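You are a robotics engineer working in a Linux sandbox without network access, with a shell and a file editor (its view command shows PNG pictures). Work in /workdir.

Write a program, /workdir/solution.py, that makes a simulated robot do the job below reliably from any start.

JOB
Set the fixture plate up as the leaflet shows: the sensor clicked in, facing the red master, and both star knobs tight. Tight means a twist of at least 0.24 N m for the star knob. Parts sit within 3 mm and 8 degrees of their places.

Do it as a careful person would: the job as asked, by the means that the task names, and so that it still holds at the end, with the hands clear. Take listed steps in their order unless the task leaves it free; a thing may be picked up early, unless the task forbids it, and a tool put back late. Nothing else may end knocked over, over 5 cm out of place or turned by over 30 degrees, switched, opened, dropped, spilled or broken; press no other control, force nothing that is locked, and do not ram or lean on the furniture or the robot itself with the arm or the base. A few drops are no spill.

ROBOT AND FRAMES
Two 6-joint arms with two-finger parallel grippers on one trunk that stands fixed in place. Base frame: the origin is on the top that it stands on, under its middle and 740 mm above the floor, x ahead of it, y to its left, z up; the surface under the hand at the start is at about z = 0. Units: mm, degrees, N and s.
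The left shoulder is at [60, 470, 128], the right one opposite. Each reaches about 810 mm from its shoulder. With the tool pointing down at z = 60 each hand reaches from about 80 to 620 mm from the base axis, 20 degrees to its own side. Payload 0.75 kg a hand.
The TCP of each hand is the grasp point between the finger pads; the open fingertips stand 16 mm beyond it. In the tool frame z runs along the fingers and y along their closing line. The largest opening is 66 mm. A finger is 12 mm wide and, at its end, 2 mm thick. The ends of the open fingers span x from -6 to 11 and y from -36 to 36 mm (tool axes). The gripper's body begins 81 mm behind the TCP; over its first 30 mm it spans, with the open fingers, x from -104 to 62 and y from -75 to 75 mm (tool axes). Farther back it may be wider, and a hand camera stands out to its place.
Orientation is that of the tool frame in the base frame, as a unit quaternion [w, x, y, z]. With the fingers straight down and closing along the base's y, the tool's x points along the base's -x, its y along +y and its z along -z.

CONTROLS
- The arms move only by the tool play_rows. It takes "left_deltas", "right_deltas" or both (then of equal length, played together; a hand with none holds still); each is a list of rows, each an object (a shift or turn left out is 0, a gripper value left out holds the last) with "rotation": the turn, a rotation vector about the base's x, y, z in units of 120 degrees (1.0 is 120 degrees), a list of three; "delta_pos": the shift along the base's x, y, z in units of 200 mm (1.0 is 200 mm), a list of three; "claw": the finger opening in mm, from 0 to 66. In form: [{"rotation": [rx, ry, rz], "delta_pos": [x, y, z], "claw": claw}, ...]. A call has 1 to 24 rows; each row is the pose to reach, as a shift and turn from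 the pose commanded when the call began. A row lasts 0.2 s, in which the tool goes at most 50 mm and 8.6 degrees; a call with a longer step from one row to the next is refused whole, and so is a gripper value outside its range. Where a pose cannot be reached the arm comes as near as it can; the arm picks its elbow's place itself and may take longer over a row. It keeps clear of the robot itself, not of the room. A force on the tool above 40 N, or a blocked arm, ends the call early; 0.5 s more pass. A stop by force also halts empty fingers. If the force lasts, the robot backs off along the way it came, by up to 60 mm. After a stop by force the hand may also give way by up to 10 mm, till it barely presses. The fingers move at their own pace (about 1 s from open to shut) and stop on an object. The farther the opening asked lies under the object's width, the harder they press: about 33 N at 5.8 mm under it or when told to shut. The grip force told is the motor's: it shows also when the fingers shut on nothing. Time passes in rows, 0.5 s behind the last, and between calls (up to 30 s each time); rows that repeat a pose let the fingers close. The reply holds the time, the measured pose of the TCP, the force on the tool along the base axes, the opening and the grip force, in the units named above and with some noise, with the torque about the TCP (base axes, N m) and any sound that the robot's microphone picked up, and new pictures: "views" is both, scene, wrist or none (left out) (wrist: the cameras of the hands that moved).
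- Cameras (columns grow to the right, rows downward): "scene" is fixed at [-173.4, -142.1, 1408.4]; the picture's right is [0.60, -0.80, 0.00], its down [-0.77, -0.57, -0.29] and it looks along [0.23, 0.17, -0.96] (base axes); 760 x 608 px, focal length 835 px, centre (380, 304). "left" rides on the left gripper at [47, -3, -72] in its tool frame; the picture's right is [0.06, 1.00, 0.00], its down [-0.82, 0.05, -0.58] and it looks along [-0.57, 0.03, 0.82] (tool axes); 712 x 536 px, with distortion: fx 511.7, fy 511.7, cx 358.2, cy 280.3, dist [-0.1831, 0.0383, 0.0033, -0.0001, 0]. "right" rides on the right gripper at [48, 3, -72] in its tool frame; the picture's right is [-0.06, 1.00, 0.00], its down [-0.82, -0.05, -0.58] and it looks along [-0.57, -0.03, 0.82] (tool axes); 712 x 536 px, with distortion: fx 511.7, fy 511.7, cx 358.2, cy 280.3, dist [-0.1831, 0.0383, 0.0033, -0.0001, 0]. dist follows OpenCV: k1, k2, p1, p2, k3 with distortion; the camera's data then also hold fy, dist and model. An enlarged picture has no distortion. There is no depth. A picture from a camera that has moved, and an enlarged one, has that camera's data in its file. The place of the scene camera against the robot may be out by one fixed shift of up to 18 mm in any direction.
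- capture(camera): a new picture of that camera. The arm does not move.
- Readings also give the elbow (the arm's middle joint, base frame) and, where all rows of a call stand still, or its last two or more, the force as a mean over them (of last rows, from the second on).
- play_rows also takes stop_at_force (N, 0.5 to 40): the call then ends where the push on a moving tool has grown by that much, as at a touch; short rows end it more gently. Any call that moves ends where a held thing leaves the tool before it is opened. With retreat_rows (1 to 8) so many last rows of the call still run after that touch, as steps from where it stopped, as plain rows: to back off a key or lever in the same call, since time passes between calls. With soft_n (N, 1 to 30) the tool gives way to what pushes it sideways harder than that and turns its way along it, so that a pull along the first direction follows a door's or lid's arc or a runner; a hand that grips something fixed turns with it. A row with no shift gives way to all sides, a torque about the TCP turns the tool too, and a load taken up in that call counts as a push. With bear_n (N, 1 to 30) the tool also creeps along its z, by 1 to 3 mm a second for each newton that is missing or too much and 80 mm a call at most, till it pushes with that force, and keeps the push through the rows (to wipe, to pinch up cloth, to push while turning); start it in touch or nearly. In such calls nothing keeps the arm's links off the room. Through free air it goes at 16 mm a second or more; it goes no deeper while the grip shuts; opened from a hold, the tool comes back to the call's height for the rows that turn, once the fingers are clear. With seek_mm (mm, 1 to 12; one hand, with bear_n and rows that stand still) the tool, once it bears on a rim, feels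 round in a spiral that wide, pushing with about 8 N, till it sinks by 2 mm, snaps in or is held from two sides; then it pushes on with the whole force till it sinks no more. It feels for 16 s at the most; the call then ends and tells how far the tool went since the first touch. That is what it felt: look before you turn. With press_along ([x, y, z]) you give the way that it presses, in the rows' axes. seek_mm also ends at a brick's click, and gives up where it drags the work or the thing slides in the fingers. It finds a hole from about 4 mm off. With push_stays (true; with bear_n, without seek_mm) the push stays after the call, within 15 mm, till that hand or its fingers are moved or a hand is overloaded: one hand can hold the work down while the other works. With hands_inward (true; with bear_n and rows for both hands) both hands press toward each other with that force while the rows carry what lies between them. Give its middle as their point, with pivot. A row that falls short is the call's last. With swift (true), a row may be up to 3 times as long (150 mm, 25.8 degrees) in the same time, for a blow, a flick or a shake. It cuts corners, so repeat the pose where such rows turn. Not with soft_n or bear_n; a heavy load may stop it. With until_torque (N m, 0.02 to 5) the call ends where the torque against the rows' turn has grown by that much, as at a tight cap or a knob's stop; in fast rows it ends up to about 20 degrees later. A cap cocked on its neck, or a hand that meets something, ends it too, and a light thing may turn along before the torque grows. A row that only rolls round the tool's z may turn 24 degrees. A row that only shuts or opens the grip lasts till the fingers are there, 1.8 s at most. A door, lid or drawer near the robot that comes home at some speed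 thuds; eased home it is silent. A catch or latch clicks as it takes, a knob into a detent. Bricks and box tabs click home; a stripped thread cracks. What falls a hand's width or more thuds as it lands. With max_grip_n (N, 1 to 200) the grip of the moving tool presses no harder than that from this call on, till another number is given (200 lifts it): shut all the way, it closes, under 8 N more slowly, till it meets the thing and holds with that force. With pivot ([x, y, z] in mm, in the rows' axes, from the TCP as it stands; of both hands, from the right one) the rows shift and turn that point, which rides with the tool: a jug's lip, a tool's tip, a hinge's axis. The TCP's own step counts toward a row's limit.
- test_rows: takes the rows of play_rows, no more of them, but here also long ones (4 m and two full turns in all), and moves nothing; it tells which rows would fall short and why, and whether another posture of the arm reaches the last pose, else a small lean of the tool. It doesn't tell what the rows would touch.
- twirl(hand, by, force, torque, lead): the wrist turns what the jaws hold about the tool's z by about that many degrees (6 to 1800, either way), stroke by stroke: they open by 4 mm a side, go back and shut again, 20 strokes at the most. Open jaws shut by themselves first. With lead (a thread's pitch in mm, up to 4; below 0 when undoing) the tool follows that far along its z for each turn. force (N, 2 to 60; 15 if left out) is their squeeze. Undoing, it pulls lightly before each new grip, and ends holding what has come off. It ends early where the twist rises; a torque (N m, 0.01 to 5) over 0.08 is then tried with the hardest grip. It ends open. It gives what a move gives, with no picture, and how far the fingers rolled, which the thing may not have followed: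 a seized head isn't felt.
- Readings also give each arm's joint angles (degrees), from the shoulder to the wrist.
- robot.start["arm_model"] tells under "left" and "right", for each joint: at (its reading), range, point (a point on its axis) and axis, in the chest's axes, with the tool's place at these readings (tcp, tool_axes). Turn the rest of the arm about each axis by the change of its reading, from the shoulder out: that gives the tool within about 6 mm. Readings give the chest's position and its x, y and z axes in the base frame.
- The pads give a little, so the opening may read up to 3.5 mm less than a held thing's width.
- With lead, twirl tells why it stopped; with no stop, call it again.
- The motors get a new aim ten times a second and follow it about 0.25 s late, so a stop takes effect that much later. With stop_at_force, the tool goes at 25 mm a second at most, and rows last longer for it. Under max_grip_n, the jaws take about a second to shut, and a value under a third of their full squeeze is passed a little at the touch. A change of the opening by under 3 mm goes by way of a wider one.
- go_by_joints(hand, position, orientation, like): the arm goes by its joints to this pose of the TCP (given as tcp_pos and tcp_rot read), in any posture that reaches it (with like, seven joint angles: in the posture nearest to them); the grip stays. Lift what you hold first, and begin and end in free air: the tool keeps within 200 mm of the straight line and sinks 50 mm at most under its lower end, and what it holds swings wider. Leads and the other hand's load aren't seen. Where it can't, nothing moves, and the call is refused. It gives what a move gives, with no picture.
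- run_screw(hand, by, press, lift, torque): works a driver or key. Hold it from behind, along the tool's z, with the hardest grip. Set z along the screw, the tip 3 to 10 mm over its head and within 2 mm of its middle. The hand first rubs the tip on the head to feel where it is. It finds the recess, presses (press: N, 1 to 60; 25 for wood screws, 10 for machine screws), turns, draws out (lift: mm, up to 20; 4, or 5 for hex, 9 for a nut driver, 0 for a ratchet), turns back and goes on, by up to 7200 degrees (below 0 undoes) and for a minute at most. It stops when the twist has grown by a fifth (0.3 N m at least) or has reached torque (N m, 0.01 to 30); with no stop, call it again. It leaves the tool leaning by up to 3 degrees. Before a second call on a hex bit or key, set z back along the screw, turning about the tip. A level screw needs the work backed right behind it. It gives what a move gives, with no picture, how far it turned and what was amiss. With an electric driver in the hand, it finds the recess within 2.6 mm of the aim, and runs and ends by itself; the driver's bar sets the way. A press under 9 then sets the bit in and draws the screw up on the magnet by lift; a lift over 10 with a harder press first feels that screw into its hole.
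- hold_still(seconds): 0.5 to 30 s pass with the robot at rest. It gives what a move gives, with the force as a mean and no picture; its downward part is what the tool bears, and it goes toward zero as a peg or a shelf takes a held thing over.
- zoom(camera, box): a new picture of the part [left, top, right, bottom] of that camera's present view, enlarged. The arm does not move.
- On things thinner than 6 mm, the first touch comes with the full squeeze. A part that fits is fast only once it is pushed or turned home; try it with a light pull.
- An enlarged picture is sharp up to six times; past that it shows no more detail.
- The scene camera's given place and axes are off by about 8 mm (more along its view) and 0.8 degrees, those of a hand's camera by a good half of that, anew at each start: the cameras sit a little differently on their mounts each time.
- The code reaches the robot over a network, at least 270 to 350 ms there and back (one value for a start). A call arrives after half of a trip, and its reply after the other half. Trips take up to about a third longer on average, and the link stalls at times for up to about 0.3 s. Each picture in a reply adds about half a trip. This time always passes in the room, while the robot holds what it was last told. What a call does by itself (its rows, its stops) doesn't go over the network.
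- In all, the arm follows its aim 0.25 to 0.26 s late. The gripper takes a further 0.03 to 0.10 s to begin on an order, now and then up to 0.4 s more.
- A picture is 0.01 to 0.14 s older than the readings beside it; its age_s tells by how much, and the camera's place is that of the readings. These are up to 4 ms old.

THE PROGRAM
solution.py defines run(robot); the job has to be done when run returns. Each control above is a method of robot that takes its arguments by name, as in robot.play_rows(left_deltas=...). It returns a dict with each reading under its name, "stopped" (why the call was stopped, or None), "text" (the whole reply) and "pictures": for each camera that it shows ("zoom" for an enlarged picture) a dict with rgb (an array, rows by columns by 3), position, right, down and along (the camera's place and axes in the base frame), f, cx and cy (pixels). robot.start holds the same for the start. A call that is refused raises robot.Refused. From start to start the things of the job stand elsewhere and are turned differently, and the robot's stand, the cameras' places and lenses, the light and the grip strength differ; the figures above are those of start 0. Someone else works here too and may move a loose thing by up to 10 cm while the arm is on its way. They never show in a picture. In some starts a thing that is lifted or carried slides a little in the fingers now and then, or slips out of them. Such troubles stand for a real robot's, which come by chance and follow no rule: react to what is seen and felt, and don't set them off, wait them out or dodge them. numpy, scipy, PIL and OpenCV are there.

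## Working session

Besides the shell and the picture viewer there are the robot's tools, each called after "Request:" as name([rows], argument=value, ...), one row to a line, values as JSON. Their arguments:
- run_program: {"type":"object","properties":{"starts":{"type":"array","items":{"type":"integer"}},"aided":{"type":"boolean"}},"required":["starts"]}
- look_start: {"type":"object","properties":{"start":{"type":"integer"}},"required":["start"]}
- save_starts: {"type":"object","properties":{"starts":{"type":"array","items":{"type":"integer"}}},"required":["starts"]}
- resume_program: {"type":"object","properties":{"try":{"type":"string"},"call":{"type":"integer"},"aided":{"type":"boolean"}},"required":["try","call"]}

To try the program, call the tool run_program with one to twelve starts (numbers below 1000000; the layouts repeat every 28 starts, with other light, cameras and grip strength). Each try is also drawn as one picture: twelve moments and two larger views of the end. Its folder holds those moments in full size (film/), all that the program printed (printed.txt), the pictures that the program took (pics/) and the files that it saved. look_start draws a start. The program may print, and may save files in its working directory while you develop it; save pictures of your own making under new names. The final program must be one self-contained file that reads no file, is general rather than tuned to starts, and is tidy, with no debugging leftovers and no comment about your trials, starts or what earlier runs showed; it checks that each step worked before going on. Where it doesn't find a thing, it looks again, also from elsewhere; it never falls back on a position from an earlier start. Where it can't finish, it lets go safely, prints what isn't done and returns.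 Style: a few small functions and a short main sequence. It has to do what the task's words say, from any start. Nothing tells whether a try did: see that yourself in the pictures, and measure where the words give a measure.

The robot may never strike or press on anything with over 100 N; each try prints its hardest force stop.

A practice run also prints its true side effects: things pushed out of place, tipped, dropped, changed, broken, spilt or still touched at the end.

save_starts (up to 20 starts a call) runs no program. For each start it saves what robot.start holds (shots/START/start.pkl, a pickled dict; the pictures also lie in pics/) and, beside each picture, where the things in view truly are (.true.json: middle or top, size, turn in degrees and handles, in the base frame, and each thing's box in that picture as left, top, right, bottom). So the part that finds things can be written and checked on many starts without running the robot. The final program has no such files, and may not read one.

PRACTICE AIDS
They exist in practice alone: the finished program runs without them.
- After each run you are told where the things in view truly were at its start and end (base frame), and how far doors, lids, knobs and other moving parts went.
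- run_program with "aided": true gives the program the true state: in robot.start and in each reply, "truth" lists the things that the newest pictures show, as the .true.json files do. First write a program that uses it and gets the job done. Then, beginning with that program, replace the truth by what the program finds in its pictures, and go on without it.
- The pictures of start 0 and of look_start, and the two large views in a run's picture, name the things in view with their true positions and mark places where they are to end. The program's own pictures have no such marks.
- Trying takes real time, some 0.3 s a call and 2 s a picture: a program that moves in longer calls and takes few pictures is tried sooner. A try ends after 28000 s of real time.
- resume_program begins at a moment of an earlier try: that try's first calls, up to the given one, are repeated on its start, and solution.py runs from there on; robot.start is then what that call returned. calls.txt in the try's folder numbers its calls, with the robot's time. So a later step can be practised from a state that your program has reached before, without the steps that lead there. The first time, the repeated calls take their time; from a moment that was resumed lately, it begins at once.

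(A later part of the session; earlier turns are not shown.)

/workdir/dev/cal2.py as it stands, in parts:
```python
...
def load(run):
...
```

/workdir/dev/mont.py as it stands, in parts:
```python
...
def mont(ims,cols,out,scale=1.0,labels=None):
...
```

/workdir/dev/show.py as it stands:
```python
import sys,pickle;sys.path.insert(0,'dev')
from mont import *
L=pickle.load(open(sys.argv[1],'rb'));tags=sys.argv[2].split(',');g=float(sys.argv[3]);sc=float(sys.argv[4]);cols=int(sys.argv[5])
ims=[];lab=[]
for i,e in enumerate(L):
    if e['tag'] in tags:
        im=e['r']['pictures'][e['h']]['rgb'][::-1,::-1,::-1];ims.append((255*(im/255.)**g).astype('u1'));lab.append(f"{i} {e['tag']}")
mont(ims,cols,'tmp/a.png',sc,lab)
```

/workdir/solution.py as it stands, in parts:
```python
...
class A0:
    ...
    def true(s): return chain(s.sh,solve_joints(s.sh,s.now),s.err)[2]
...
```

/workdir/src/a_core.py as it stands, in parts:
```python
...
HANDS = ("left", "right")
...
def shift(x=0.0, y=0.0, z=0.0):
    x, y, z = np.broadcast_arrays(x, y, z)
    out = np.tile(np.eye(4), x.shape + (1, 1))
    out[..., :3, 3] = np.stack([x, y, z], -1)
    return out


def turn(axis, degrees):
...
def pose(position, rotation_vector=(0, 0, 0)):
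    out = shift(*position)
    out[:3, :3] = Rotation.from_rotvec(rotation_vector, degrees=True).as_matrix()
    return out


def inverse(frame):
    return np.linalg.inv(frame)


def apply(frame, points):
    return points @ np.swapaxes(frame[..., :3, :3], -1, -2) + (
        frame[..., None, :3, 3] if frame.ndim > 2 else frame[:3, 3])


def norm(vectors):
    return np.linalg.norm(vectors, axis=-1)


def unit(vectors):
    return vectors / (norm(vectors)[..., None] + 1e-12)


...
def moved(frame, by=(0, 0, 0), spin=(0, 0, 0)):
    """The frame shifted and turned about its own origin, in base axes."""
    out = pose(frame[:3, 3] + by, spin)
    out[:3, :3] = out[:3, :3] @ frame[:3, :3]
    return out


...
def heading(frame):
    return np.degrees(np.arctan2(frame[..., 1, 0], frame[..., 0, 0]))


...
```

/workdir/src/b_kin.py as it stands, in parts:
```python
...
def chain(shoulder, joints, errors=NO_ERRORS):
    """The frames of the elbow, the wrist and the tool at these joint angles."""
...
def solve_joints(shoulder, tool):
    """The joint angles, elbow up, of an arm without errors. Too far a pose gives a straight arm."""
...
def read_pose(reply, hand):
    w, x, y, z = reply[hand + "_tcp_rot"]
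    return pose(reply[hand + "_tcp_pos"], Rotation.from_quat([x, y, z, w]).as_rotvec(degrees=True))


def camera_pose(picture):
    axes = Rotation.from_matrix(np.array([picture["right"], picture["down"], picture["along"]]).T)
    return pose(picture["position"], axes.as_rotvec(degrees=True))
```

View /workdir/start0/pics/000_scene.png

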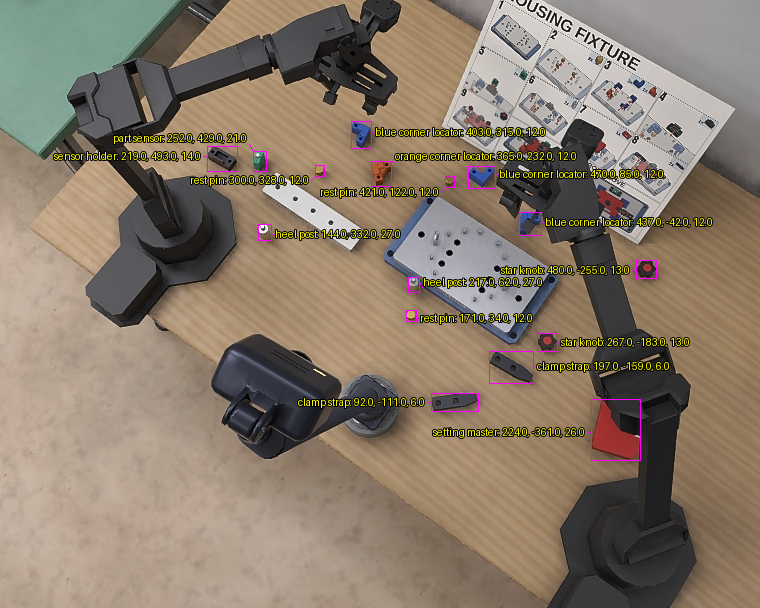

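```bash
cd /workdir; cat solution.py | sed -n '/^def run/,$p'; cat dev/cal4.py; cat dev/mont.py; python3 -c "
import json
d=json.load(open('shots/0/pics/000_scene.true.json')) if False else None
"; ls shots/0 shots/0/pics; ls runs/010_start0
```

```text
def run(robot):
    L=A0(robot,'left',[-2.,0.56,-0.47,2.69,-4.52,-1.68,1.32,-1.38,0.74,-0.75,0.09,-0.02]);R=A0(robot,'right',[-0.84,0.14,-0.03,-0.66,-0.14,-2.84,-5.27,-4.28,2.86,-0.16,0.27,-0.02])
    R.go(shift(300,-400,200)@TOOL_DOWN)
    for name,T,z in(('pin',[300,328,12],20),('post',[144,332,27],36),('orange',[365,232,12],30),('blue',[403,315,12],30),('holder',[219,493,14],34),('sensor',[252,429,21],30)):
        for yaw,tilt in((-150,20),(-90,-12),(-30,20),(30,-12),(90,20),(130,-12)):
            L.view(T,yaw,175+T[2]*.5,tilt,tag=name,zoom=z)
    L.go(shift(300,400,150)@TOOL_DOWN)
    for name,T,z in(('master',[224,-361,20],72),('strap',[197,-159,6],42),('knob',[267,-183,13],26),('stud',[308,-77,60],40),('dowel',[283,-60,36],25)):
        for yaw,tilt in((-90,20),(-30,-12),(30,20),(90,-12),(150,20),(200,-12)):
            R.view(T,yaw,(215 if name in('master','dowel') else 190),tilt,tag=name,zoom=z)
    R.go(shift(300,-400,150)@TOOL_DOWN)
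    for w in(66,50,30,16,0):
        R.go(shift(300,-100,150)@turn('z',90)@TOOL_DOWN,claw=w,hold=6,views='wrist',tag='fing')
    R.go(shift(300,-400,150)@TOOL_DOWN,claw=66)
    pickle.dump(LOG,open('log.pkl','wb'))
import sys;sys.path.insert(0,'dev')
from cal2 import *
def rz(a):
    c,s=np.cos(np.radians(a)),np.sin(np.radians(a));o=np.zeros_like(c)
    return np.stack([c,-s,o,s,c,o,o,o,o+1],-1).reshape(c.shape+(3,3))
def ry(a):
    c,s=np.cos(np.radians(a)),np.sin(np.radians(a));o=np.zeros_like(c)
    return np.stack([c,o,s,o,o+1,o,-s,o,c],-1).reshape(c.shape+(3,3))
def fkv(h,q):
    R2=rz(q[:,0])@ry(q[:,1]);R3=R2@ry(q[:,2]);R=R3@rz(q[:,3])@ry(q[:,4])@rz(q[:,5])
    return SH[h]+R2@[59.55,0,300]+R3@[0,0,300.]+R@[0,0,199.8],R
for run in('007_start0','007_start11'):
  C,D,mount=load(run)
  obs={}
  for h in('left','right'):
    rows=[]
    for i,d in enumerate(D):
      if d['h']!=h:continue
      c=d['c'];x=d['x'];R=Rot.from_rotvec(x[3:6]).as_matrix()@camR(c);p=c['position']+x[:3]
      for k,b in d['M']:
        P=onplane(p,R,b,C[2])[:,:2];s=np.linalg.lstsq(np.c_[2*P,np.ones(len(P))],(P**2).sum(1),rcond=None)[0]
        v=R.T@(np.r_[s[:2],C[2]]-p);rows.append(np.r_[d['q'],d['g'],np.tanh((d['qc']-d['q'])/.3),k,v[:2]/v[2],i])
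    obs[h]=np.array(rows)
  for name,use in(('off',[]),('comp',['comp']),('comp+dir+g',['comp','dir','g']),('intr',['intr']),('comp+intr',['comp','intr'])):
    pri1=np.r_[[3]*6,[4]*3,[.45]*3,np.array([1,1,2,5,5,5])*(1 if 'comp' in use else 1e-5),np.ones(6)*(1 if 'dir' in use else 1e-5),np.ones(6)*(1 if 'g' in use else 1e-5),np.array([.02,.01,.01,.02])*(1 if 'intr' in use else 1e-5)]
    pri=np.r_[30,30,10,2,np.tile(pri1,2)]
    def res(x):
        x=x*pri;H=HOLES@Rz(x[3]).T+C+x[:3];r=[]
        for j,h in enumerate(('left','right')):
            y=x[4+34*j:38+34*j];o=obs[h];g=o[:,6:12]
            p,R=fkv(h,o[:,:6]+y[:6]+y[12:18]*g+y[18:24]*o[:,12:18]+y[24:30]*np.tanh(g/.05)*[0,0,0,1,1,1])
            p=p+R@(mount[h][0]+y[6:9]);R=R@Rot.from_rotvec(y[9:12],degrees=True).as_matrix()@mount[h][1]
            v=np.einsum('nji,nj->ni',R,H[o[:,18].astype(int)]-p);n=v[:,:2]/v[:,2:]
            n=n*(1+y[30]+y[33]*(n**2).sum(1)[:,None])+y[31:33]
            r.append(((n-o[:,19:21])*511/.4).ravel())
        return np.r_[np.concatenate(r),x/pri]
    r=least_squares(res,np.zeros(len(pri)),method='lm');x=r.x*pri
    sd=np.sqrt(np.diag(np.linalg.inv(r.jac.T@r.jac)))*pri
    print(run,name,'plate',C+x[:3],x[3].round(2),'sd',sd[:4],'rms px',(np.sqrt(np.mean(r.fun[:-len(pri)]**2))*.4).round(3))
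    for j in(0,1):
        y=x[4+34*j:38+34*j];print('   ',y[:12],y[12:18] if 'comp' in use else '',y[18:30] if 'dir' in use else '',y[30:]*100 if 'intr' in use else '')
import sys,cv2,numpy as np
def mont(ims,cols,out,scale=1.0,labels=None):
    ims=[cv2.resize(i,None,fx=scale,fy=scale,interpolation=cv2.INTER_AREA if scale<1 else cv2.INTER_CUBIC) for i in ims]
    h=max(i.shape[0] for i in ims);w=max(i.shape[1] for i in ims)
    rows=(len(ims)+cols-1)//cols
    M=np.zeros((rows*h,cols*w,3),np.uint8)
    for k,i in enumerate(ims):
        M[k//cols*h:k//cols*h+i.shape[0],k%cols*w:k%cols*w+i.shape[1]]=i
        if labels: cv2.putText(M,str(labels[k]),(k%cols*w+4,k//cols*h+16),0,0.5,(0,255,255),1,cv2.LINE_AA)
    cv2.imwrite(out,M)
if __name__=='__main__':
    out,cols,scale=sys.argv[1],int(sys.argv[2]),float(sys.argv[3])
    fs=sys.argv[4:]
    mont([cv2.imread(f) for f in fs],cols,out,scale,[f.replace('runs/','').replace('pics/','')[-28:] for f in fs])
shots/0:
pics
start.pkl

shots/0/pics:
000_left.json
000_left.png
000_left.true.json
000_right.json
000_right.png
000_right.true.json
000_scene.json
000_scene.png
000_scene.true.json
calls.txt
film
film.png
log.pkl
pics
printed.txt
solution.py
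```

```bash
cd /workdir; python3 dev/show.py runs/010_start0/log.pkl pin,post,sensor 0.7 0.4 6; cp tmp/a.png tmp/b.png; python3 dev/show.py runs/010_start0/log.pkl orange,blue,holder 0.6 0.4 6; python3 -c "
import json
for t in json.load(open('shots/0/pics/000_scene.true.json')): print(t)
" | cut -c1-260; python3 -c "
import pickle
L=pickle.load(open('runs/010_start0/log.pkl','rb'))
c=L[1]['r']['pictures']['left'];print({k:(v if k!='rgb' else v.shape) for k,v in c.items()})"
```

```text
time_s
things
{'position': array([300.5, 350.2, 190.7]), 'right': array([ 0.5946, -0.8006, -0.0742]), 'down': array([-0.7489, -0.5849,  0.3115]), 'along': array([-0.2928, -0.1296, -0.9473]), 'f': 2300.9, 'cx': 345.0, 'cy': 783.8, 'age_s': 0.047, 'rgb': (539, 712, 3)}
```

View /workdir/tmp/a.png

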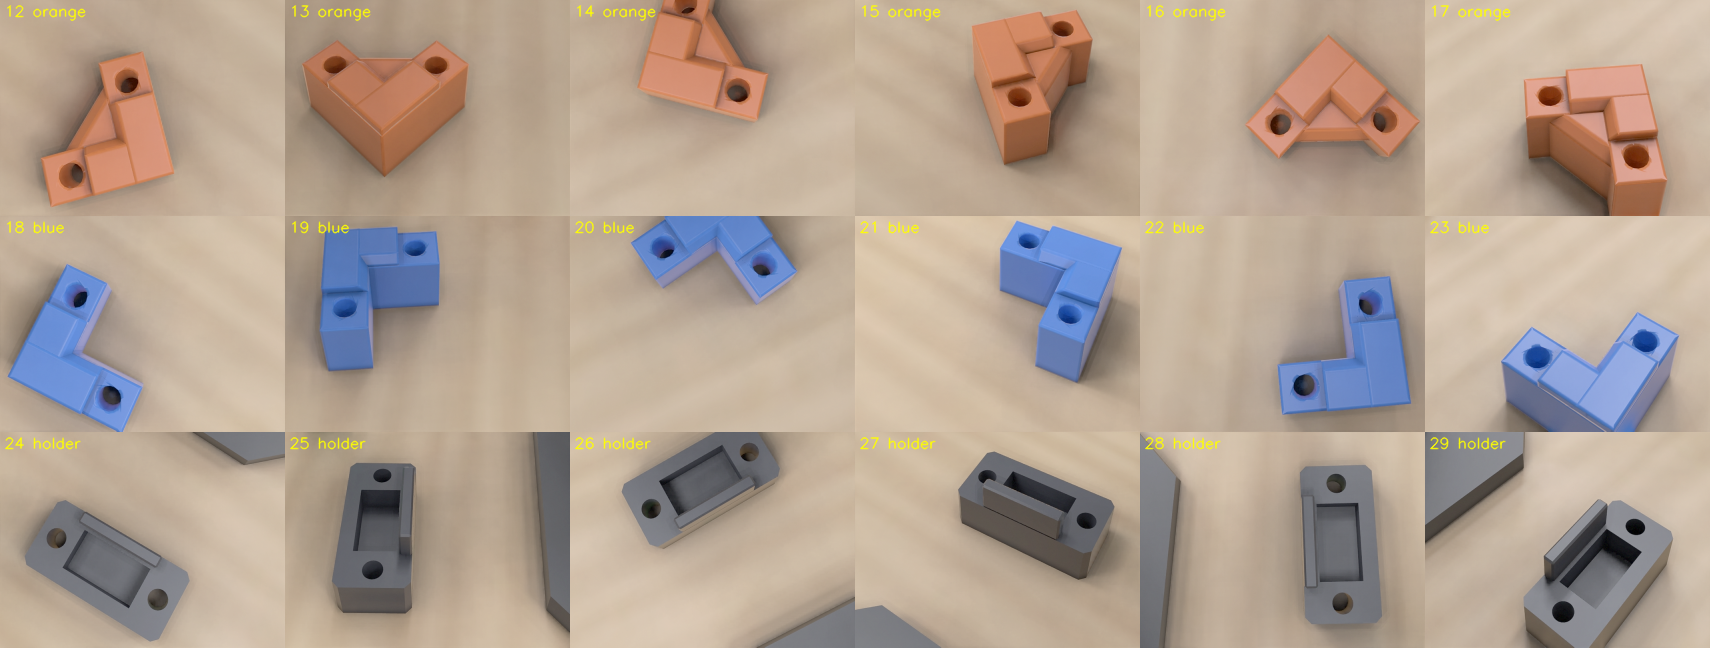

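View /workdir/tmp/b.png

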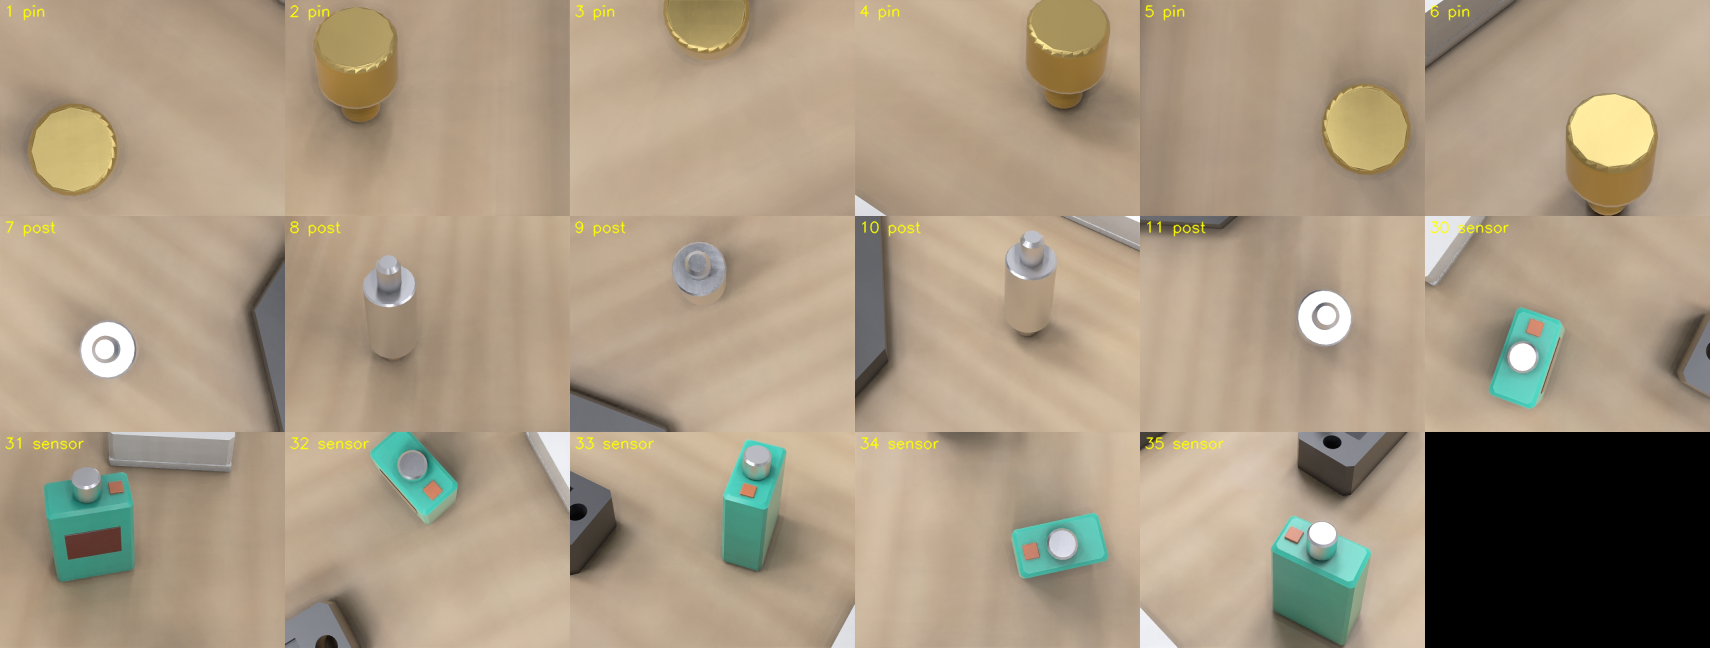

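```bash
cd /workdir; python3 dev/show.py runs/010_start0/log.pkl master,strap,knob,stud,dowel,fing 0.6 0.4 6; python3 -c "
import json
for t in json.load(open('shots/0/pics/000_scene.true.json'))['things']: print(t)
" | cut -c1-200
```

```text
{'name': 'rest pin', 'centre': [171.0, 34.0, 12.0], 'size': [16.0, 16.0, 24.0], 'yaw': 150.0, 'tilt': 0, 'foot_top_z': [0.0, 24.0], 'box': [406, 310, 416, 321]}
{'name': 'rest pin', 'centre': [300.0, 328.0, 12.0], 'size': [16.0, 16.0, 24.0], 'yaw': -37.0, 'tilt': 0, 'foot_top_z': [0.0, 24.0], 'box': [315, 165, 324, 176]}
{'name': 'rest pin', 'centre': [421.0, 122.0, 12.0], 'size': [16.0, 16.0, 24.0], 'yaw': 123.0, 'tilt': 0, 'foot_top_z': [0.0, 24.0], 'box': [445, 176, 454, 187]}
{'name': 'heel post', 'centre': [144.0, 332.0, 27.0], 'size': [18.0, 18.0, 54.0], 'yaw': -8.0, 'tilt': 0, 'foot_top_z': [0.0, 54.0], 'box': [258, 224, 271, 240]}
{'name': 'heel post', 'centre': [217.0, 62.0, 27.0], 'size': [18.0, 18.0, 54.0], 'yaw': 45.0, 'tilt': 0, 'foot_top_z': [0.0, 54.0], 'box': [408, 277, 419, 292]}
{'name': 'orange corner locator', 'centre': [365.0, 232.0, 12.0], 'size': [34.0, 34.0, 24.0], 'yaw': -130.0, 'tilt': 0, 'foot_top_z': [0.0, 24.0], 'box': [371, 161, 391, 186]}
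{'name': 'blue corner locator', 'centre': [437.0, -42.0, 12.0], 'size': [34.0, 34.0, 24.0], 'yaw': -150.0, 'tilt': 0, 'foot_top_z': [0.0, 24.0], 'box': [519, 212, 541, 235]}
{'name': 'blue corner locator', 'centre': [403.0, 315.0, 12.0], 'size': [34.0, 34.0, 24.0], 'yaw': 99.0, 'tilt': 0, 'foot_top_z': [0.0, 24.0], 'box': [351, 121, 371, 148]}
{'name': 'blue corner locator', 'centre': [470.0, 85.0, 12.0], 'size': [34.0, 34.0, 24.0], 'yaw': -4.0, 'tilt': 0, 'foot_top_z': [0.0, 24.0], 'box': [468, 166, 495, 188]}
{'name': 'sensor holder', 'centre': [219.0, 493.0, 14.0], 'size': [50.0, 24.0, 27.0], 'yaw': 94.0, 'tilt': 0, 'foot_top_z': [0.0, 27.0], 'box': [207, 146, 237, 171]}
{'name': 'setting master', 'centre': [224.0, -361.0, 26.0], 'size': [110.0, 80.0, 52.0], 'yaw': 18.0, 'tilt': 0, 'foot_top_z': [0.0, 52.0], 'box': [591, 399, 640, 460]}
{'name': 'clamp strap', 'centre': [197.0, -159.0, 6.0], 'size': [76.0, 22.0, 12.0], 'yaw': -86.0, 'tilt': 0, 'foot_top_z': [0.0, 12.0], 'box': [489, 351, 533, 383]}
{'name': 'clamp strap', 'centre': [92.0, -111.0, 6.0], 'size': [76.0, 22.0, 12.0], 'yaw': -46.0, 'tilt': 0, 'foot_top_z': [0.0, 12.0], 'box': [431, 393, 478, 411]}
{'name': 'part sensor', 'centre': [252.0, 429.0, 21.0], 'size': [24.0, 13.0, 41.0], 'yaw': -165.0, 'tilt': 0, 'foot_top_z': [0.0, 41.0], 'box': [253, 151, 266, 171]}
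{'name': 'star knob', 'centre': [267.0, -183.0, 13.0], 'size': [32.0, 28.0, 25.0], 'yaw': 6.0, 'tilt': 0, 'foot_top_z': [0.0, 25.0], 'box': [537, 333, 557, 351]}
{'name': 'star knob', 'centre': [480.0, -255.0, 13.0], 'size': [32.0, 28.0, 25.0], 'yaw': 180.0, 'tilt': 0, 'foot_top_z': [0.0, 25.0], 'box': [636, 260, 656, 278]}
```

View /workdir/tmp/a.png

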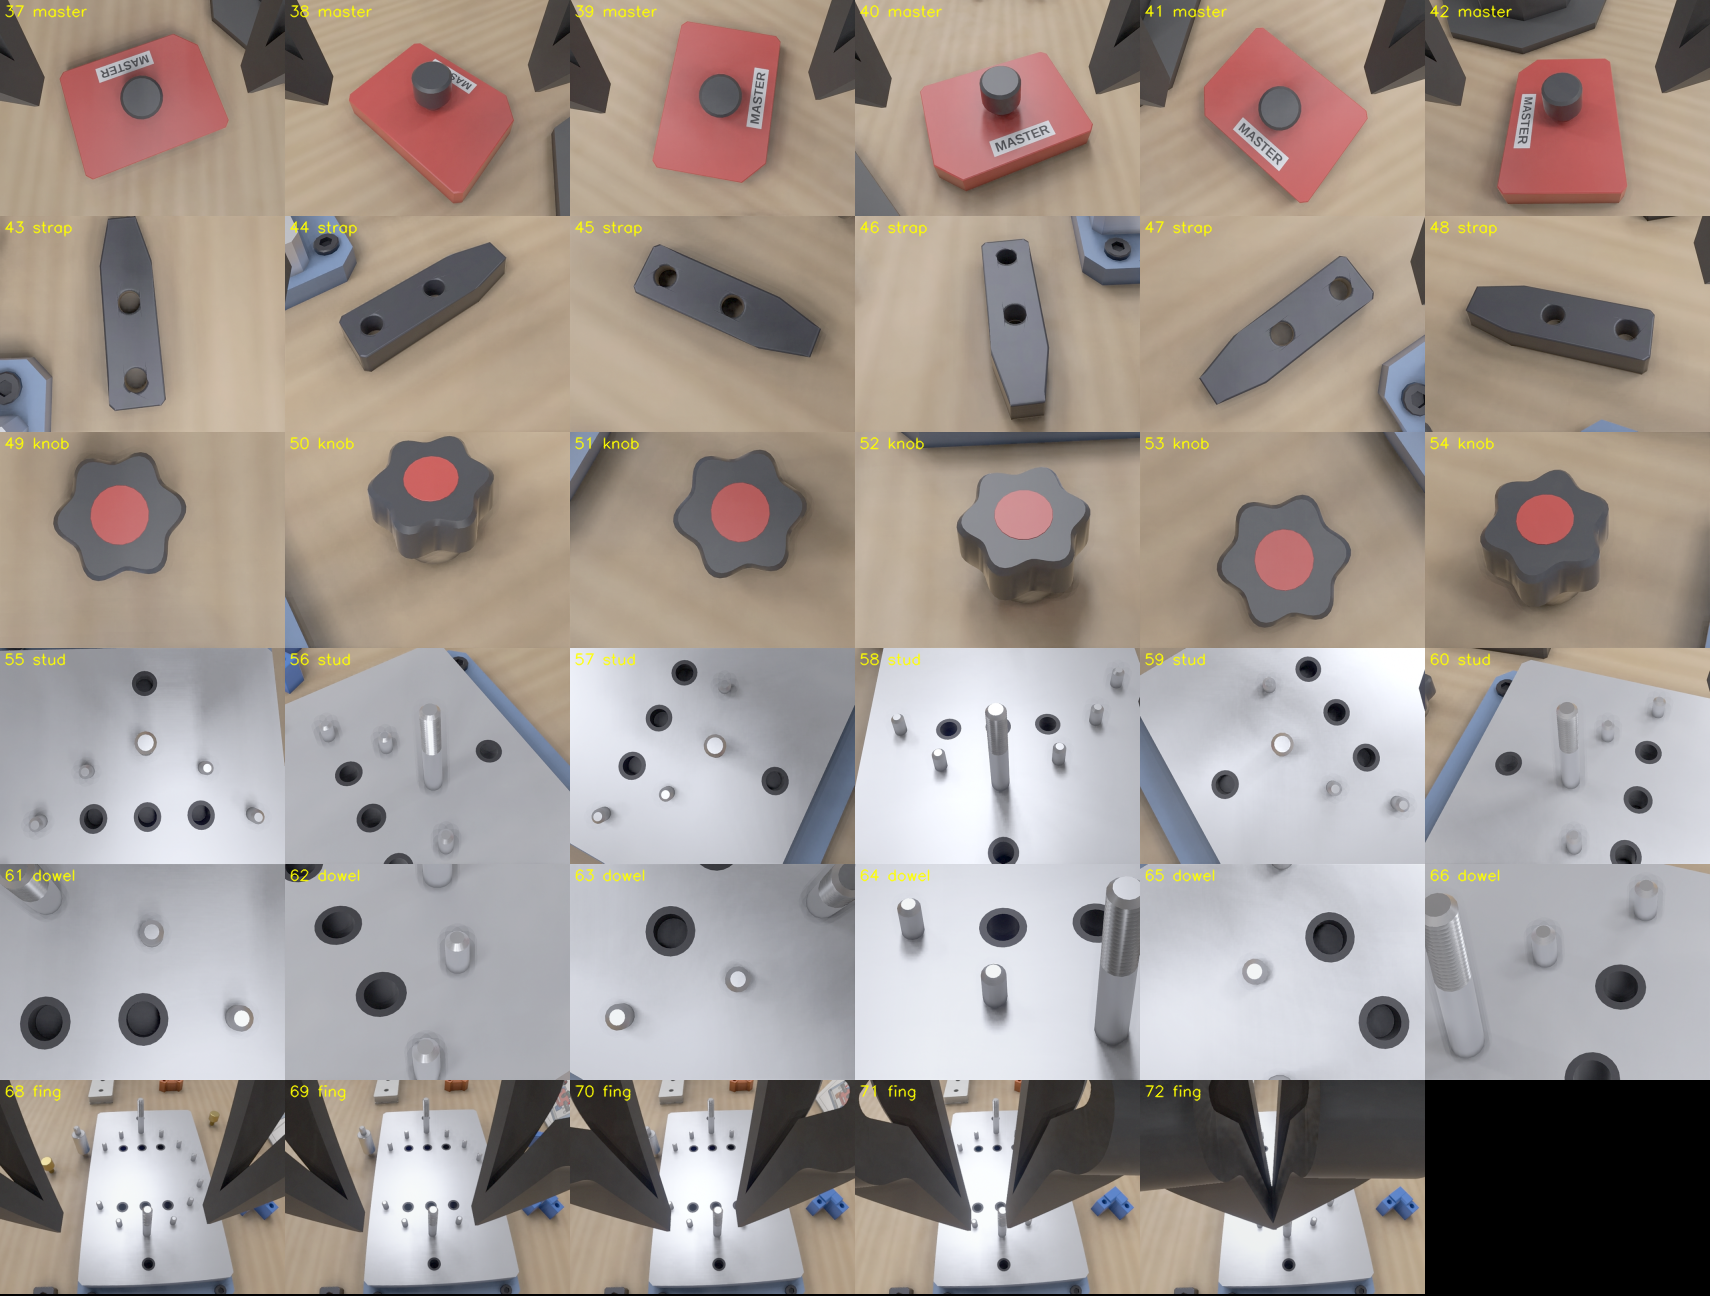

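```bash
cd /workdir; cat > src/c_shape.py <<'EOF'


# ---------------------------------------------------------------- shapes

def ring(radius, z=0.0, x=0.0, y=0.0, sides=24):
    angle = np.arange(sides) * 2 * np.pi / sides
    return np.c_[x + radius * np.cos(angle), y + radius * np.sin(angle), np.full(sides, z)]


def oblong(x0, x1, y0, y1, z=0.0, cut=0.0):
    """A rectangle at height z with its corners cut off."""
    corners = [(x0, y0 + cut), (x0 + cut, y0), (x1 - cut, y0), (x1, y0 + cut),
               (x1, y1 - cut), (x1 - cut, y1), (x0 + cut, y1), (x0, y1 - cut)]
    return np.c_[corners[::1 if cut else 2], np.full(8 if cut else 4, z)]


def prism(outline, z0, z1):
    return np.vstack([np.c_[np.array(outline)[:, :2], np.full(len(outline), z)] for z in (z0, z1)])


def box(x0, x1, y0, y1, z0, z1, cut=0.0):
    return prism(oblong(x0, x1, y0, y1, cut=cut), z0, z1)


def turned(*profile, x=0.0, y=0.0, sides=24):
    """The corners of a round body, from pairs of radius and height."""
    return np.vstack([ring(radius, z, x, y, sides) for radius, z in profile])


def edge_samples(start, end, normal_a, normal_b, step):
    """Rows of point, direction and the normals of the two faces that meet there."""
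    count = max(1, round(norm(end - start) / step))
    points = start + (np.arange(count)[:, None] + 0.5) / count * (end - start)
    return np.hstack([points, np.tile(np.r_[unit(end - start), normal_a, normal_b], (count, 1))])


class Solid:
    """A convex body, given by its corners."""

    def __init__(self, corners, colour=None):
        self.hull = ConvexHull(corners)
        self.corners, self.colour = corners[self.hull.vertices], colour
        self.planes = np.unique(self.hull.equations.round(5) + 0.0, axis=0)

    def edges(self, step):
        hull, normals = self.hull, self.hull.equations[:, :3]
        return np.vstack([
            edge_samples(*hull.points[np.delete(hull.simplices[a], k)], normals[a], normals[b], step)
            for a, others in enumerate(hull.neighbors) for k, b in enumerate(others)
            if a < b and normals[a] @ normals[b] < 0.9999])

    def distance(self, points):
        """A lower bound of each point's distance from the body; below zero inside it."""
        return (points @ self.planes[:, :3].T + self.planes[:, 3]).max(-1)

    def hides(self, points, eye):
        """Which points have this body between them and the eye."""
        height = points @ self.planes[:, :3].T + self.planes[:, 3] + 0.05
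        rate = self.planes[:, :3] @ eye + self.planes[:, 3] + 0.05 - height
        at = -height / np.where(np.abs(rate) < 1e-9, 1e-9, rate)
        return np.where(rate < 0, at, 0).max(-1) < np.where(rate >= 0, at, 1).min(-1)


class Shape:
    """Convex solids that touch one another, and outlines (holes, labels) drawn on their faces."""

    def __init__(self, solids, marks=(), step=1.5):
        self.solids = solids
        self.corners = np.vstack([solid.corners for solid in solids])
        self.middle = (self.corners.min(0) + self.corners.max(0)) / 2
        self.radius = norm(self.corners - self.middle).max()
        rows = []
        for solid in solids:
            samples = solid.edges(step)
            for other in solids:
                if other is not solid:
                    samples = samples[other.distance(samples[:, :3]) > 0.02]
            rows.append(samples)
        for outline in marks:
            normal = unit(np.cross(outline[1] - outline[0], outline[2] - outline[1]))
            rows += [edge_samples(a, b, normal, -normal, step) for a, b in zip(outline, np.roll(outline, -1, 0))]
        self.samples = np.vstack(rows)
        self.is_mark = (self.samples[:, 6:9] * self.samples[:, 9:]).sum(1) < -0.999

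    def seen_edges(self, eye):
        """The samples on outlines and sharp creases that show from eye, given in the shape's frame."""
        points, normal_a, normal_b = self.samples[:, :3], self.samples[:, 6:9], self.samples[:, 9:]
        sight = unit(eye - points)
        a, b = (sight * normal_a).sum(1), (sight * normal_b).sum(1)
        crease = (np.minimum(a, b) > 0) & ((normal_a * normal_b).sum(1) < 0.8)
        samples = self.samples[np.where(self.is_mark, a > 0.15, (a * b < 0) | crease)]
        return samples[~self.hides(samples[:, :3], eye)]

    def hides(self, points, eye):
        return np.any([solid.hides(points, eye) for solid in self.solids], 0)
EOF
cat > dev/lib.py <<'EOF'
import glob,os,sys,pickle,json,time
sys.path.insert(0,'/workdir/dev')
for _f in sorted(glob.glob('/workdir/src/*.py')): exec(compile(open(_f).read(),_f,'exec'))
np.set_printoptions(precision=2,suppress=True,linewidth=200)
from mont import mont
def overlay(view,items,gamma=.7,crop=None,scale=1):
    im=np.ascontiguousarray((255*(view.rgb[...,::-1]/255.)**gamma).clip(0,255).astype('u1'))
    if scale!=1: im=cv2.resize(im,None,fx=scale,fy=scale,interpolation=cv2.INTER_CUBIC)
    allp=[]
    for shape,T in items:
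        s=shape.seen_edges(apply(inverse(T),view.pose[:3,3]))
        p=(view.project(apply(T,s[:,:3]))+.5)*scale-.5;allp.append(p)
        for u in p:
            if np.abs(u).max()<9000: cv2.circle(im,tuple((u*16).round().astype(int)),16,(0,255,0) ,-1,cv2.LINE_AA,4)
    if crop:
        p=np.vstack(allp);c=((p.min(0)+p.max(0))/2).astype(int);im=cv2.getRectSubPix(im,(crop,crop),(float(c[0]),float(c[1])))
    return im
EOF
cat > src/e_view.py <<'EOF'


# ---------------------------------------------------------------- pictures

class View:
    """A picture without distortion, and the pose that its camera had."""

    maps = {}

    def __init__(self, picture, where):
        self.pose, self.f = where, picture["f"]
        self.centre = np.array([picture["cx"], picture["cy"]]) - 0.5
        self.rgb = picture["rgb"].astype(np.float32)
        self.blind = np.zeros(self.rgb.shape[:2], np.uint8)
        if "dist" in picture:
            self.straighten(picture["dist"])
        self.blind[:3] = self.blind[-3:] = self.blind[:, :3] = self.blind[:, -3:] = 1

    def straighten(self, distortion, margin=(44, 32)):
        key = (self.f, *self.centre, *distortion)
        if key not in self.maps:
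            old, new = (np.array([[self.f, 0, x], [0, self.f, y], [0, 0, 1]])
                        for x, y in (self.centre, self.centre + margin))
            size = tuple(np.array(self.blind.shape[::-1]) + 2 * np.array(margin))
            self.maps[key] = cv2.initUndistortRectifyMap(old, np.array(distortion), None, new, size, cv2.CV_32FC1)
        self.rgb = cv2.remap(self.rgb, *self.maps[key], cv2.INTER_CUBIC, borderMode=cv2.BORDER_REPLICATE)
        self.rgb = self.rgb.clip(0, 255)
        self.blind = cv2.remap(self.blind, *self.maps[key], cv2.INTER_NEAREST, borderValue=1)
        self.centre = self.centre + margin

    def project(self, points):
        local = (points - self.pose[:3, 3]) @ self.pose[:3, :3]
        return self.centre + self.f * local[..., :2] / np.maximum(local[..., 2:], 1.0)

    def rays(self, pixels):
        flat = (np.asarray(pixels, float) - self.centre) / self.f
        return np.concatenate([flat, np.ones_like(flat[..., :1])], -1) @ self.pose[:3, :3].T

    def at_height(self, pixels, z):
        rays = self.rays(pixels)
        return self.pose[:3, 3] + rays * ((z - self.pose[2, 3]) / np.minimum(rays[..., 2], -0.02))[..., None]

    def shows(self, pixels):
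        x, y = np.moveaxis(np.clip(pixels, 0, np.array(self.blind.shape[::-1]) - 1).round().astype(int), -1, 0)
        return self.blind[y, x] == 0

    def nearest_edges(self, pixels, normals, reach):
        """How far along its normal each pixel has a clear edge, and whether it has one."""
        steps = np.arange(-np.ceil(reach) - 2, np.ceil(reach) + 3)
        along = normals[:, None, ::-1] * [1, -1]
        lines = pixels[:, None] + normals[:, None] * steps[:, None]
        profile = np.mean([cv2.remap(self.rgb, (lines + side * along).astype(np.float32), None, cv2.INTER_LINEAR,
                                     borderMode=cv2.BORDER_REPLICATE) for side in (-1.2, 0, 1.2)], 0)
        slope = norm(profile[:, 2:] - profile[:, :-2])
        before, here, after = slope[:, :-2], slope[:, 1:-1], slope[:, 2:]
        strength = here / (norm(profile[:, 2:-2]) * 0.03 + 5)
        offsets = steps[2:-2] + 0.5 * (after - before) / np.maximum(2 * here - before - after, 1e-6)
        peak = (here >= before) & (here > after) & (strength > 1) & (np.abs(offsets) < reach)
        merit = np.where(peak, np.sqrt(strength) * np.exp(-1.5 * np.minimum(np.abs(offsets / reach), 2) ** 2), 0)
        best = np.arange(len(pixels)), merit.argmax(1)
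        return np.where(peak[best], offsets[best], 0), peak[best]


def match_edges(shape, where, view, reach, blockers=()):
    """For the shape's edge samples in view: the way to the picture's edge in pixels, whether there is one,
    and how that way shrinks with a shift (mm) and a turn (degrees) of the shape about its middle."""
    eye = view.pose[:3, 3]
    samples = shape.seen_edges(apply(inverse(where), eye))
    points, directions = apply(where, samples[:, :3]), samples[:, 3:6] @ where[:3, :3].T
    pixels = view.project(points)
    along = view.project(points + 0.1 * directions) - pixels
    depth = (points - eye) @ view.pose[:3, 2]
    keep = view.shows(pixels) & (norm(along) * depth > 0.03 * view.f)
    for other, at in blockers:
        keep &= ~other.hides(apply(inverse(at), points), apply(inverse(at), eye))
    if not keep.any():
        return np.zeros(0), np.zeros(0, bool), np.zeros((0, 6))
    points, pixels, normals = points[keep], pixels[keep], unit(along[keep, ::-1] * [1, -1])
    offsets, found = view.nearest_edges(pixels, normals, reach)
    rate = np.c_[view.f * normals, -(normals * (pixels - view.centre)).sum(1)] @ view.pose[:3, :3].T
    rate /= depth[keep, None]
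    return offsets, found, np.c_[rate, np.radians(np.cross(points - apply(where, shape.middle), rate))]


@dataclass
class Fit:
    pose: np.ndarray
    score: float
    samples: int
    information: np.ndarray


def fit_edges(shape, start, views, spread, reaches=(8, 5, 3, 2, 1.5, 1.5), axes=np.eye(3), blockers=()):
    """The pose at which the shape's edges lie best on those of the pictures.

    spread tells how far it may lie from start: three shifts and three turns along the given axes.
    The score is the share of the shape's edges that the pictures bear out."""
    both = np.kron(np.eye(2), axes)
    prior = both @ np.diag(1 / np.square(spread, dtype=float)) @ both.T
    centred, change = start @ shift(*shape.middle), np.zeros(6)
    for reach in reaches:
        where = moved(centred, change[:3], change[3:]) @ shift(*-shape.middle)
        offsets, found, rates = map(np.concatenate, zip(*(match_edges(shape, where, view, reach, blockers)
                                                          for view in views)))
        step = np.zeros(6)
        for _ in range(4):
            left = offsets - rates @ step
            weights = found / (1 + (left / (0.25 * reach)) ** 2) / (0.7 * reach) ** 2
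            information = rates.T @ (rates * weights[:, None])
            step = np.linalg.solve(information + prior, rates.T @ (weights * offsets) - prior @ change)
        change = change + step
    score = (found * np.exp(-0.5 * (offsets - rates @ step) ** 2 / 0.7 ** 2)).sum() / (len(found) + 10)
    return Fit(moved(centred, change[:3], change[3:]) @ shift(*-shape.middle), score, len(found), information)
EOF
cat > dev/meas.py <<'EOF'
exec(open('/workdir/dev/lib.py').read())
LOG=pickle.load(open('runs/010_start0/log.pkl','rb'))
ERR={'left':np.r_[-2.,0.56,-0.47,2.69,-4.52,-1.68,1.32,-1.38,0.74,-0.75,0.09,-0.02,np.zeros(9)],'right':np.r_[-0.84,0.14,-0.03,-0.66,-0.14,-2.84,-5.27,-4.28,2.86,-0.16,0.27,-0.02,np.zeros(9)]}
SH={'left':np.array([60,470,128.]),'right':np.array([60,-470,128.])}
ST=pickle.load(open('shots/0/start.pkl','rb'))
MOUNT={h:inverse(read_pose(ST,h))@camera_pose(ST['pictures'][h]) for h in HANDS}
def views(tag):
    out=[]
    for e in LOG:
        if e['tag']!=tag:continue
        h=e['h'];c=e['r']['pictures'][h];E=ERR[h]
        T=chain(SH[h],solve_joints(SH[h],camera_pose(c)@inverse(MOUNT[h])),E)[2]
        out.append(View(c,T@moved(MOUNT[h],E[6:9],E[9:12])))
    return out
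def tri(V,P):
    A=np.zeros((3,3));b=np.zeros(3)
    for v,p in zip(V,P):
        if p is None:continue
        d=unit(v.rays(p));M=np.eye(3)-np.outer(d,d);A+=M;b+=M@v.pose[:3,3]
    X=np.linalg.solve(A,b)
    return X,[round(float(norm(np.cross(X-v.pose[:3,3],unit(v.rays(p))))),2) for v,p in zip(V,P) if p is not None]
def cent(v,f):
    m=f(v.rgb).astype('u1');n,l,s,c=cv2.connectedComponentsWithStats(m);k=1+s[1:,4].argmax();return c[k]
if __name__=='__main__':
    V=views('knob');print(tri(V,[cent(v,lambda c:c[...,0]>1.35*c[...,1]+10) for v in V]))
    V=views('sensor');print(tri(V,[cent(v,lambda c:(c[...,0]>1.6*c[...,1]+10)&(c[...,0]>130)) for v in V]))
    V=views('blue');print(tri(V,[cent(v,lambda c:(c[...,2]>1.3*c[...,0]+10)) for v in V]))
    V=views('post');print([v.project(np.array([144,332,54.])) for v in V])
EOF
python3 dev/meas.py
```

```text
(array([ 272.95, -187.22,   25.36]), [0.15, 0.18, 0.21, 0.14, 0.08, 0.11])
(array([260.56, 423.06,  34.75]), [0.5, 0.39, 0.07, 0.61, 0.81, 1.44])
(array([421.56, 304.2 ,  12.44]), [1.5, 0.59, 1.57, 0.94, 2.03, 2.21])
[array([358.03, 298.04]), array([344.58, 406.01]), array([354.95, 304.62]), array([349.11, 412.6 ]), array([363.22, 299.36])]
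```

```bash
cd /workdir; cat > dev/meas2.py <<'EOF'
exec(open('/workdir/dev/meas.py').read().split("if __name__")[0])
def small(v,f=1000):
    k=f/v.f
    if k>=1:return v
    v.rgb=cv2.resize(v.rgb,None,fx=k,fy=k,interpolation=cv2.INTER_AREA);v.blind=np.zeros(v.rgb.shape[:2],'u1');v.blind[:3]=v.blind[-3:]=v.blind[:,:3]=v.blind[:,-3:]=1
    v.centre=(v.centre+.5)*k-.5;v.f=f;return v
G=shift(309,-5.4,0)@turn('z',-1)@shift(-300,1.4,0)
def start(shape,V,c,yaws):
    best=None
    for y in yaws:
        T=G@shift(c[0],c[1],-shape.corners[:,2].min())@turn('z',y)@shift(-shape.middle[0],-shape.middle[1],0)
        f=fit_edges(shape,T,V,[5,5,1,.3,.3,5],(30,20,12,8,5,3,2,2))
        if best is None or f.score>best.score:best=f
    T=best.pose;print('score',round(best.score,2),'middle in truth frame',apply(inverse(G)@T,shape.middle),heading(inverse(G)@T).round(1))
    return T
def tune(make,p,V,T,free,rounds=(.6,.3,.15,.08)):
    Ts=[T]*len(V)
    def ev(p,r):
        s=make(**p);tot=0;n=0
        for v,t in zip(V,Ts):
            o,f,_=match_edges(s,t,v,r*2);tot+=(f*np.exp(-.5*(o/r)**2)).sum();n+=len(o)
        return tot/n
    for d in rounds:
        r=max(1,d*5)
        for it in range(2):
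            s=make(**p);T=fit_edges(s,T,V,[5,5,1,.3,.3,5],(4,3,2,2)).pose
            Ts=[fit_edges(s,T,[v],[.3,.3,.1,.1,.1,.2],(4,3,2,2)).pose for v in V]
            for k in free:
                cur=ev(p,r)
                for sg in(1,-1):
                    for _ in range(5):
                        q={**p,k:round(p[k]+sg*d,2)}
                        try:e=ev(q,r)
                        except Exception: break
                        if e>cur+1e-4:p,cur=q,e
                        else:break
    print(round(cur,3),p,'z',T[2,3].round(2));return p,Ts
def show(make,p,V,Ts,crop=420,scale=2,gamma=.6):
    s=make(**p);return [overlay(v,[(s,t)],gamma,crop,scale) for v,t in zip(V,Ts)]
def locator(w=12,L=22,h=20,H=24,l=9,c=1.5,hole=14,hw=6,r=3.2,web=0,webh=20):
    # inner corner at origin, arms along +x and +y
    S=[Solid(box(-w,L,-w,0,0,h)),Solid(box(-w,0,0,L,0,h)),
       Solid(np.vstack([oblong(-w,l,-w,0,h),oblong(-w,l,-w,0,H-c),oblong(-w,l,-w,-c,H)])),Solid(np.vstack([oblong(-w,0,0,l,h),oblong(-w,0,0,l,H-c),oblong(-w,-c,0,l,H)]))]
    if web:S.append(Solid(prism([(0,0),(web,0),(0,web)],0,webh)))
    return Shape(S,[ring(r,h,hole,-hw),ring(r,h,-hw,hole)],1.0)
def holder(a=12,b=25,cut=2.5,h=18,H=27,x0=8.5,x1=11.5,wb=14,hy=18.8,hx=0,r=3.2,p0=-6.7,p1=6.7,pb=12.3):
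    return Shape([Solid(box(-a,a,-b,b,0,h,cut)),Solid(box(x0,x1,-wb,wb,h,H))],[ring(r,h,hx,hy),ring(r,h,hx,-hy),oblong(p0,p1,-pb,pb,h)],1.0)
def strap(back=38,nose=38,w=11,nw=6,t=20,h=12,r=4.5,r2=4.5,d=30,cut=1.5):
    return Shape([Solid(prism([(-back,-w+cut),(-back+cut,-w),(t,-w),(nose,-nw),(nose,nw),(t,w),(-back+cut,w),(-back,w-cut)],0,h))],[ring(r,h),ring(r2,h,-d)],1.0)
if __name__=='__main__':
    import inspect
    ims=[]
    for tag,make,c,yaws,p0 in(('blue',locator,(403,315),(99,189,279,9),{}),('orange',locator,(365,232),(-130,-40,50,140),dict(web=14)),('holder',holder,(219,493),(4,184),{}),('strap',strap,(197,-159),(-86,94),{})):
        V=[small(v) for v in views(tag)];p={k:v.default for k,v in inspect.signature(make).parameters.items()};p.update(p0)
        T=start(make(**p),V,c,yaws)
        p,Ts=tune(make,p,V,T,[k for k in p if not(k.startswith('web') and tag=='blue')])
        ims+=show(make,p,V,Ts,560 if tag!='strap' else 560,2 if tag!='strap' else 1.3)[:4]
    mont(ims,4,'tmp/a.png',.8)
EOF
time python3 dev/meas2.py
```

```text
score 0.27 middle in truth frame [402.68 313.65  11.8 ] 98.5
0.7 {'w': 12.6, 'L': 21.55, 'h': 20.45, 'H': 23.55, 'l': 9.6, 'c': 2.4, 'hole': 14.6, 'hw': 6.08, 'r': 3.28, 'web': 0, 'webh': 20} z -0.45
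score 0.37 middle in truth frame [365.1  230.41  11.89] -130.5
0.669 {'w': 12, 'L': 22.08, 'h': 20.9, 'H': 24, 'l': 9.45, 'c': 1.95, 'hole': 15.05, 'hw': 5.47, 'r': 3.27, 'web': 13.03, 'webh': 20.9} z -0.28
score 0.3 middle in truth frame [218.61 491.67  12.65] -176.0
0.599 {'a': 12, 'b': 25.08, 'cut': 1.83, 'h': 18, 'H': 29.47, 'x0': 8.35, 'x1': 11.65, 'wb': 13.92, 'hy': 19.1, 'hx': 0, 'r': 3.28, 'p0': -6.85, 'p1': 7.0, 'pb': 12.45} z -1.29
score 0.51 middle in truth frame [ 196.78 -159.85    6.6 ] -85.9
0.82 {'back': 38, 'nose': 37.92, 'w': 11, 'nw': 6, 't': 17.83, 'h': 11.85, 'r': 4.72, 'r2': 4.8, 'd': 28.35, 'cut': 2.02} z 0.67
real	1m0.594s
user	0m55.742s
sys	0m0.601s
```

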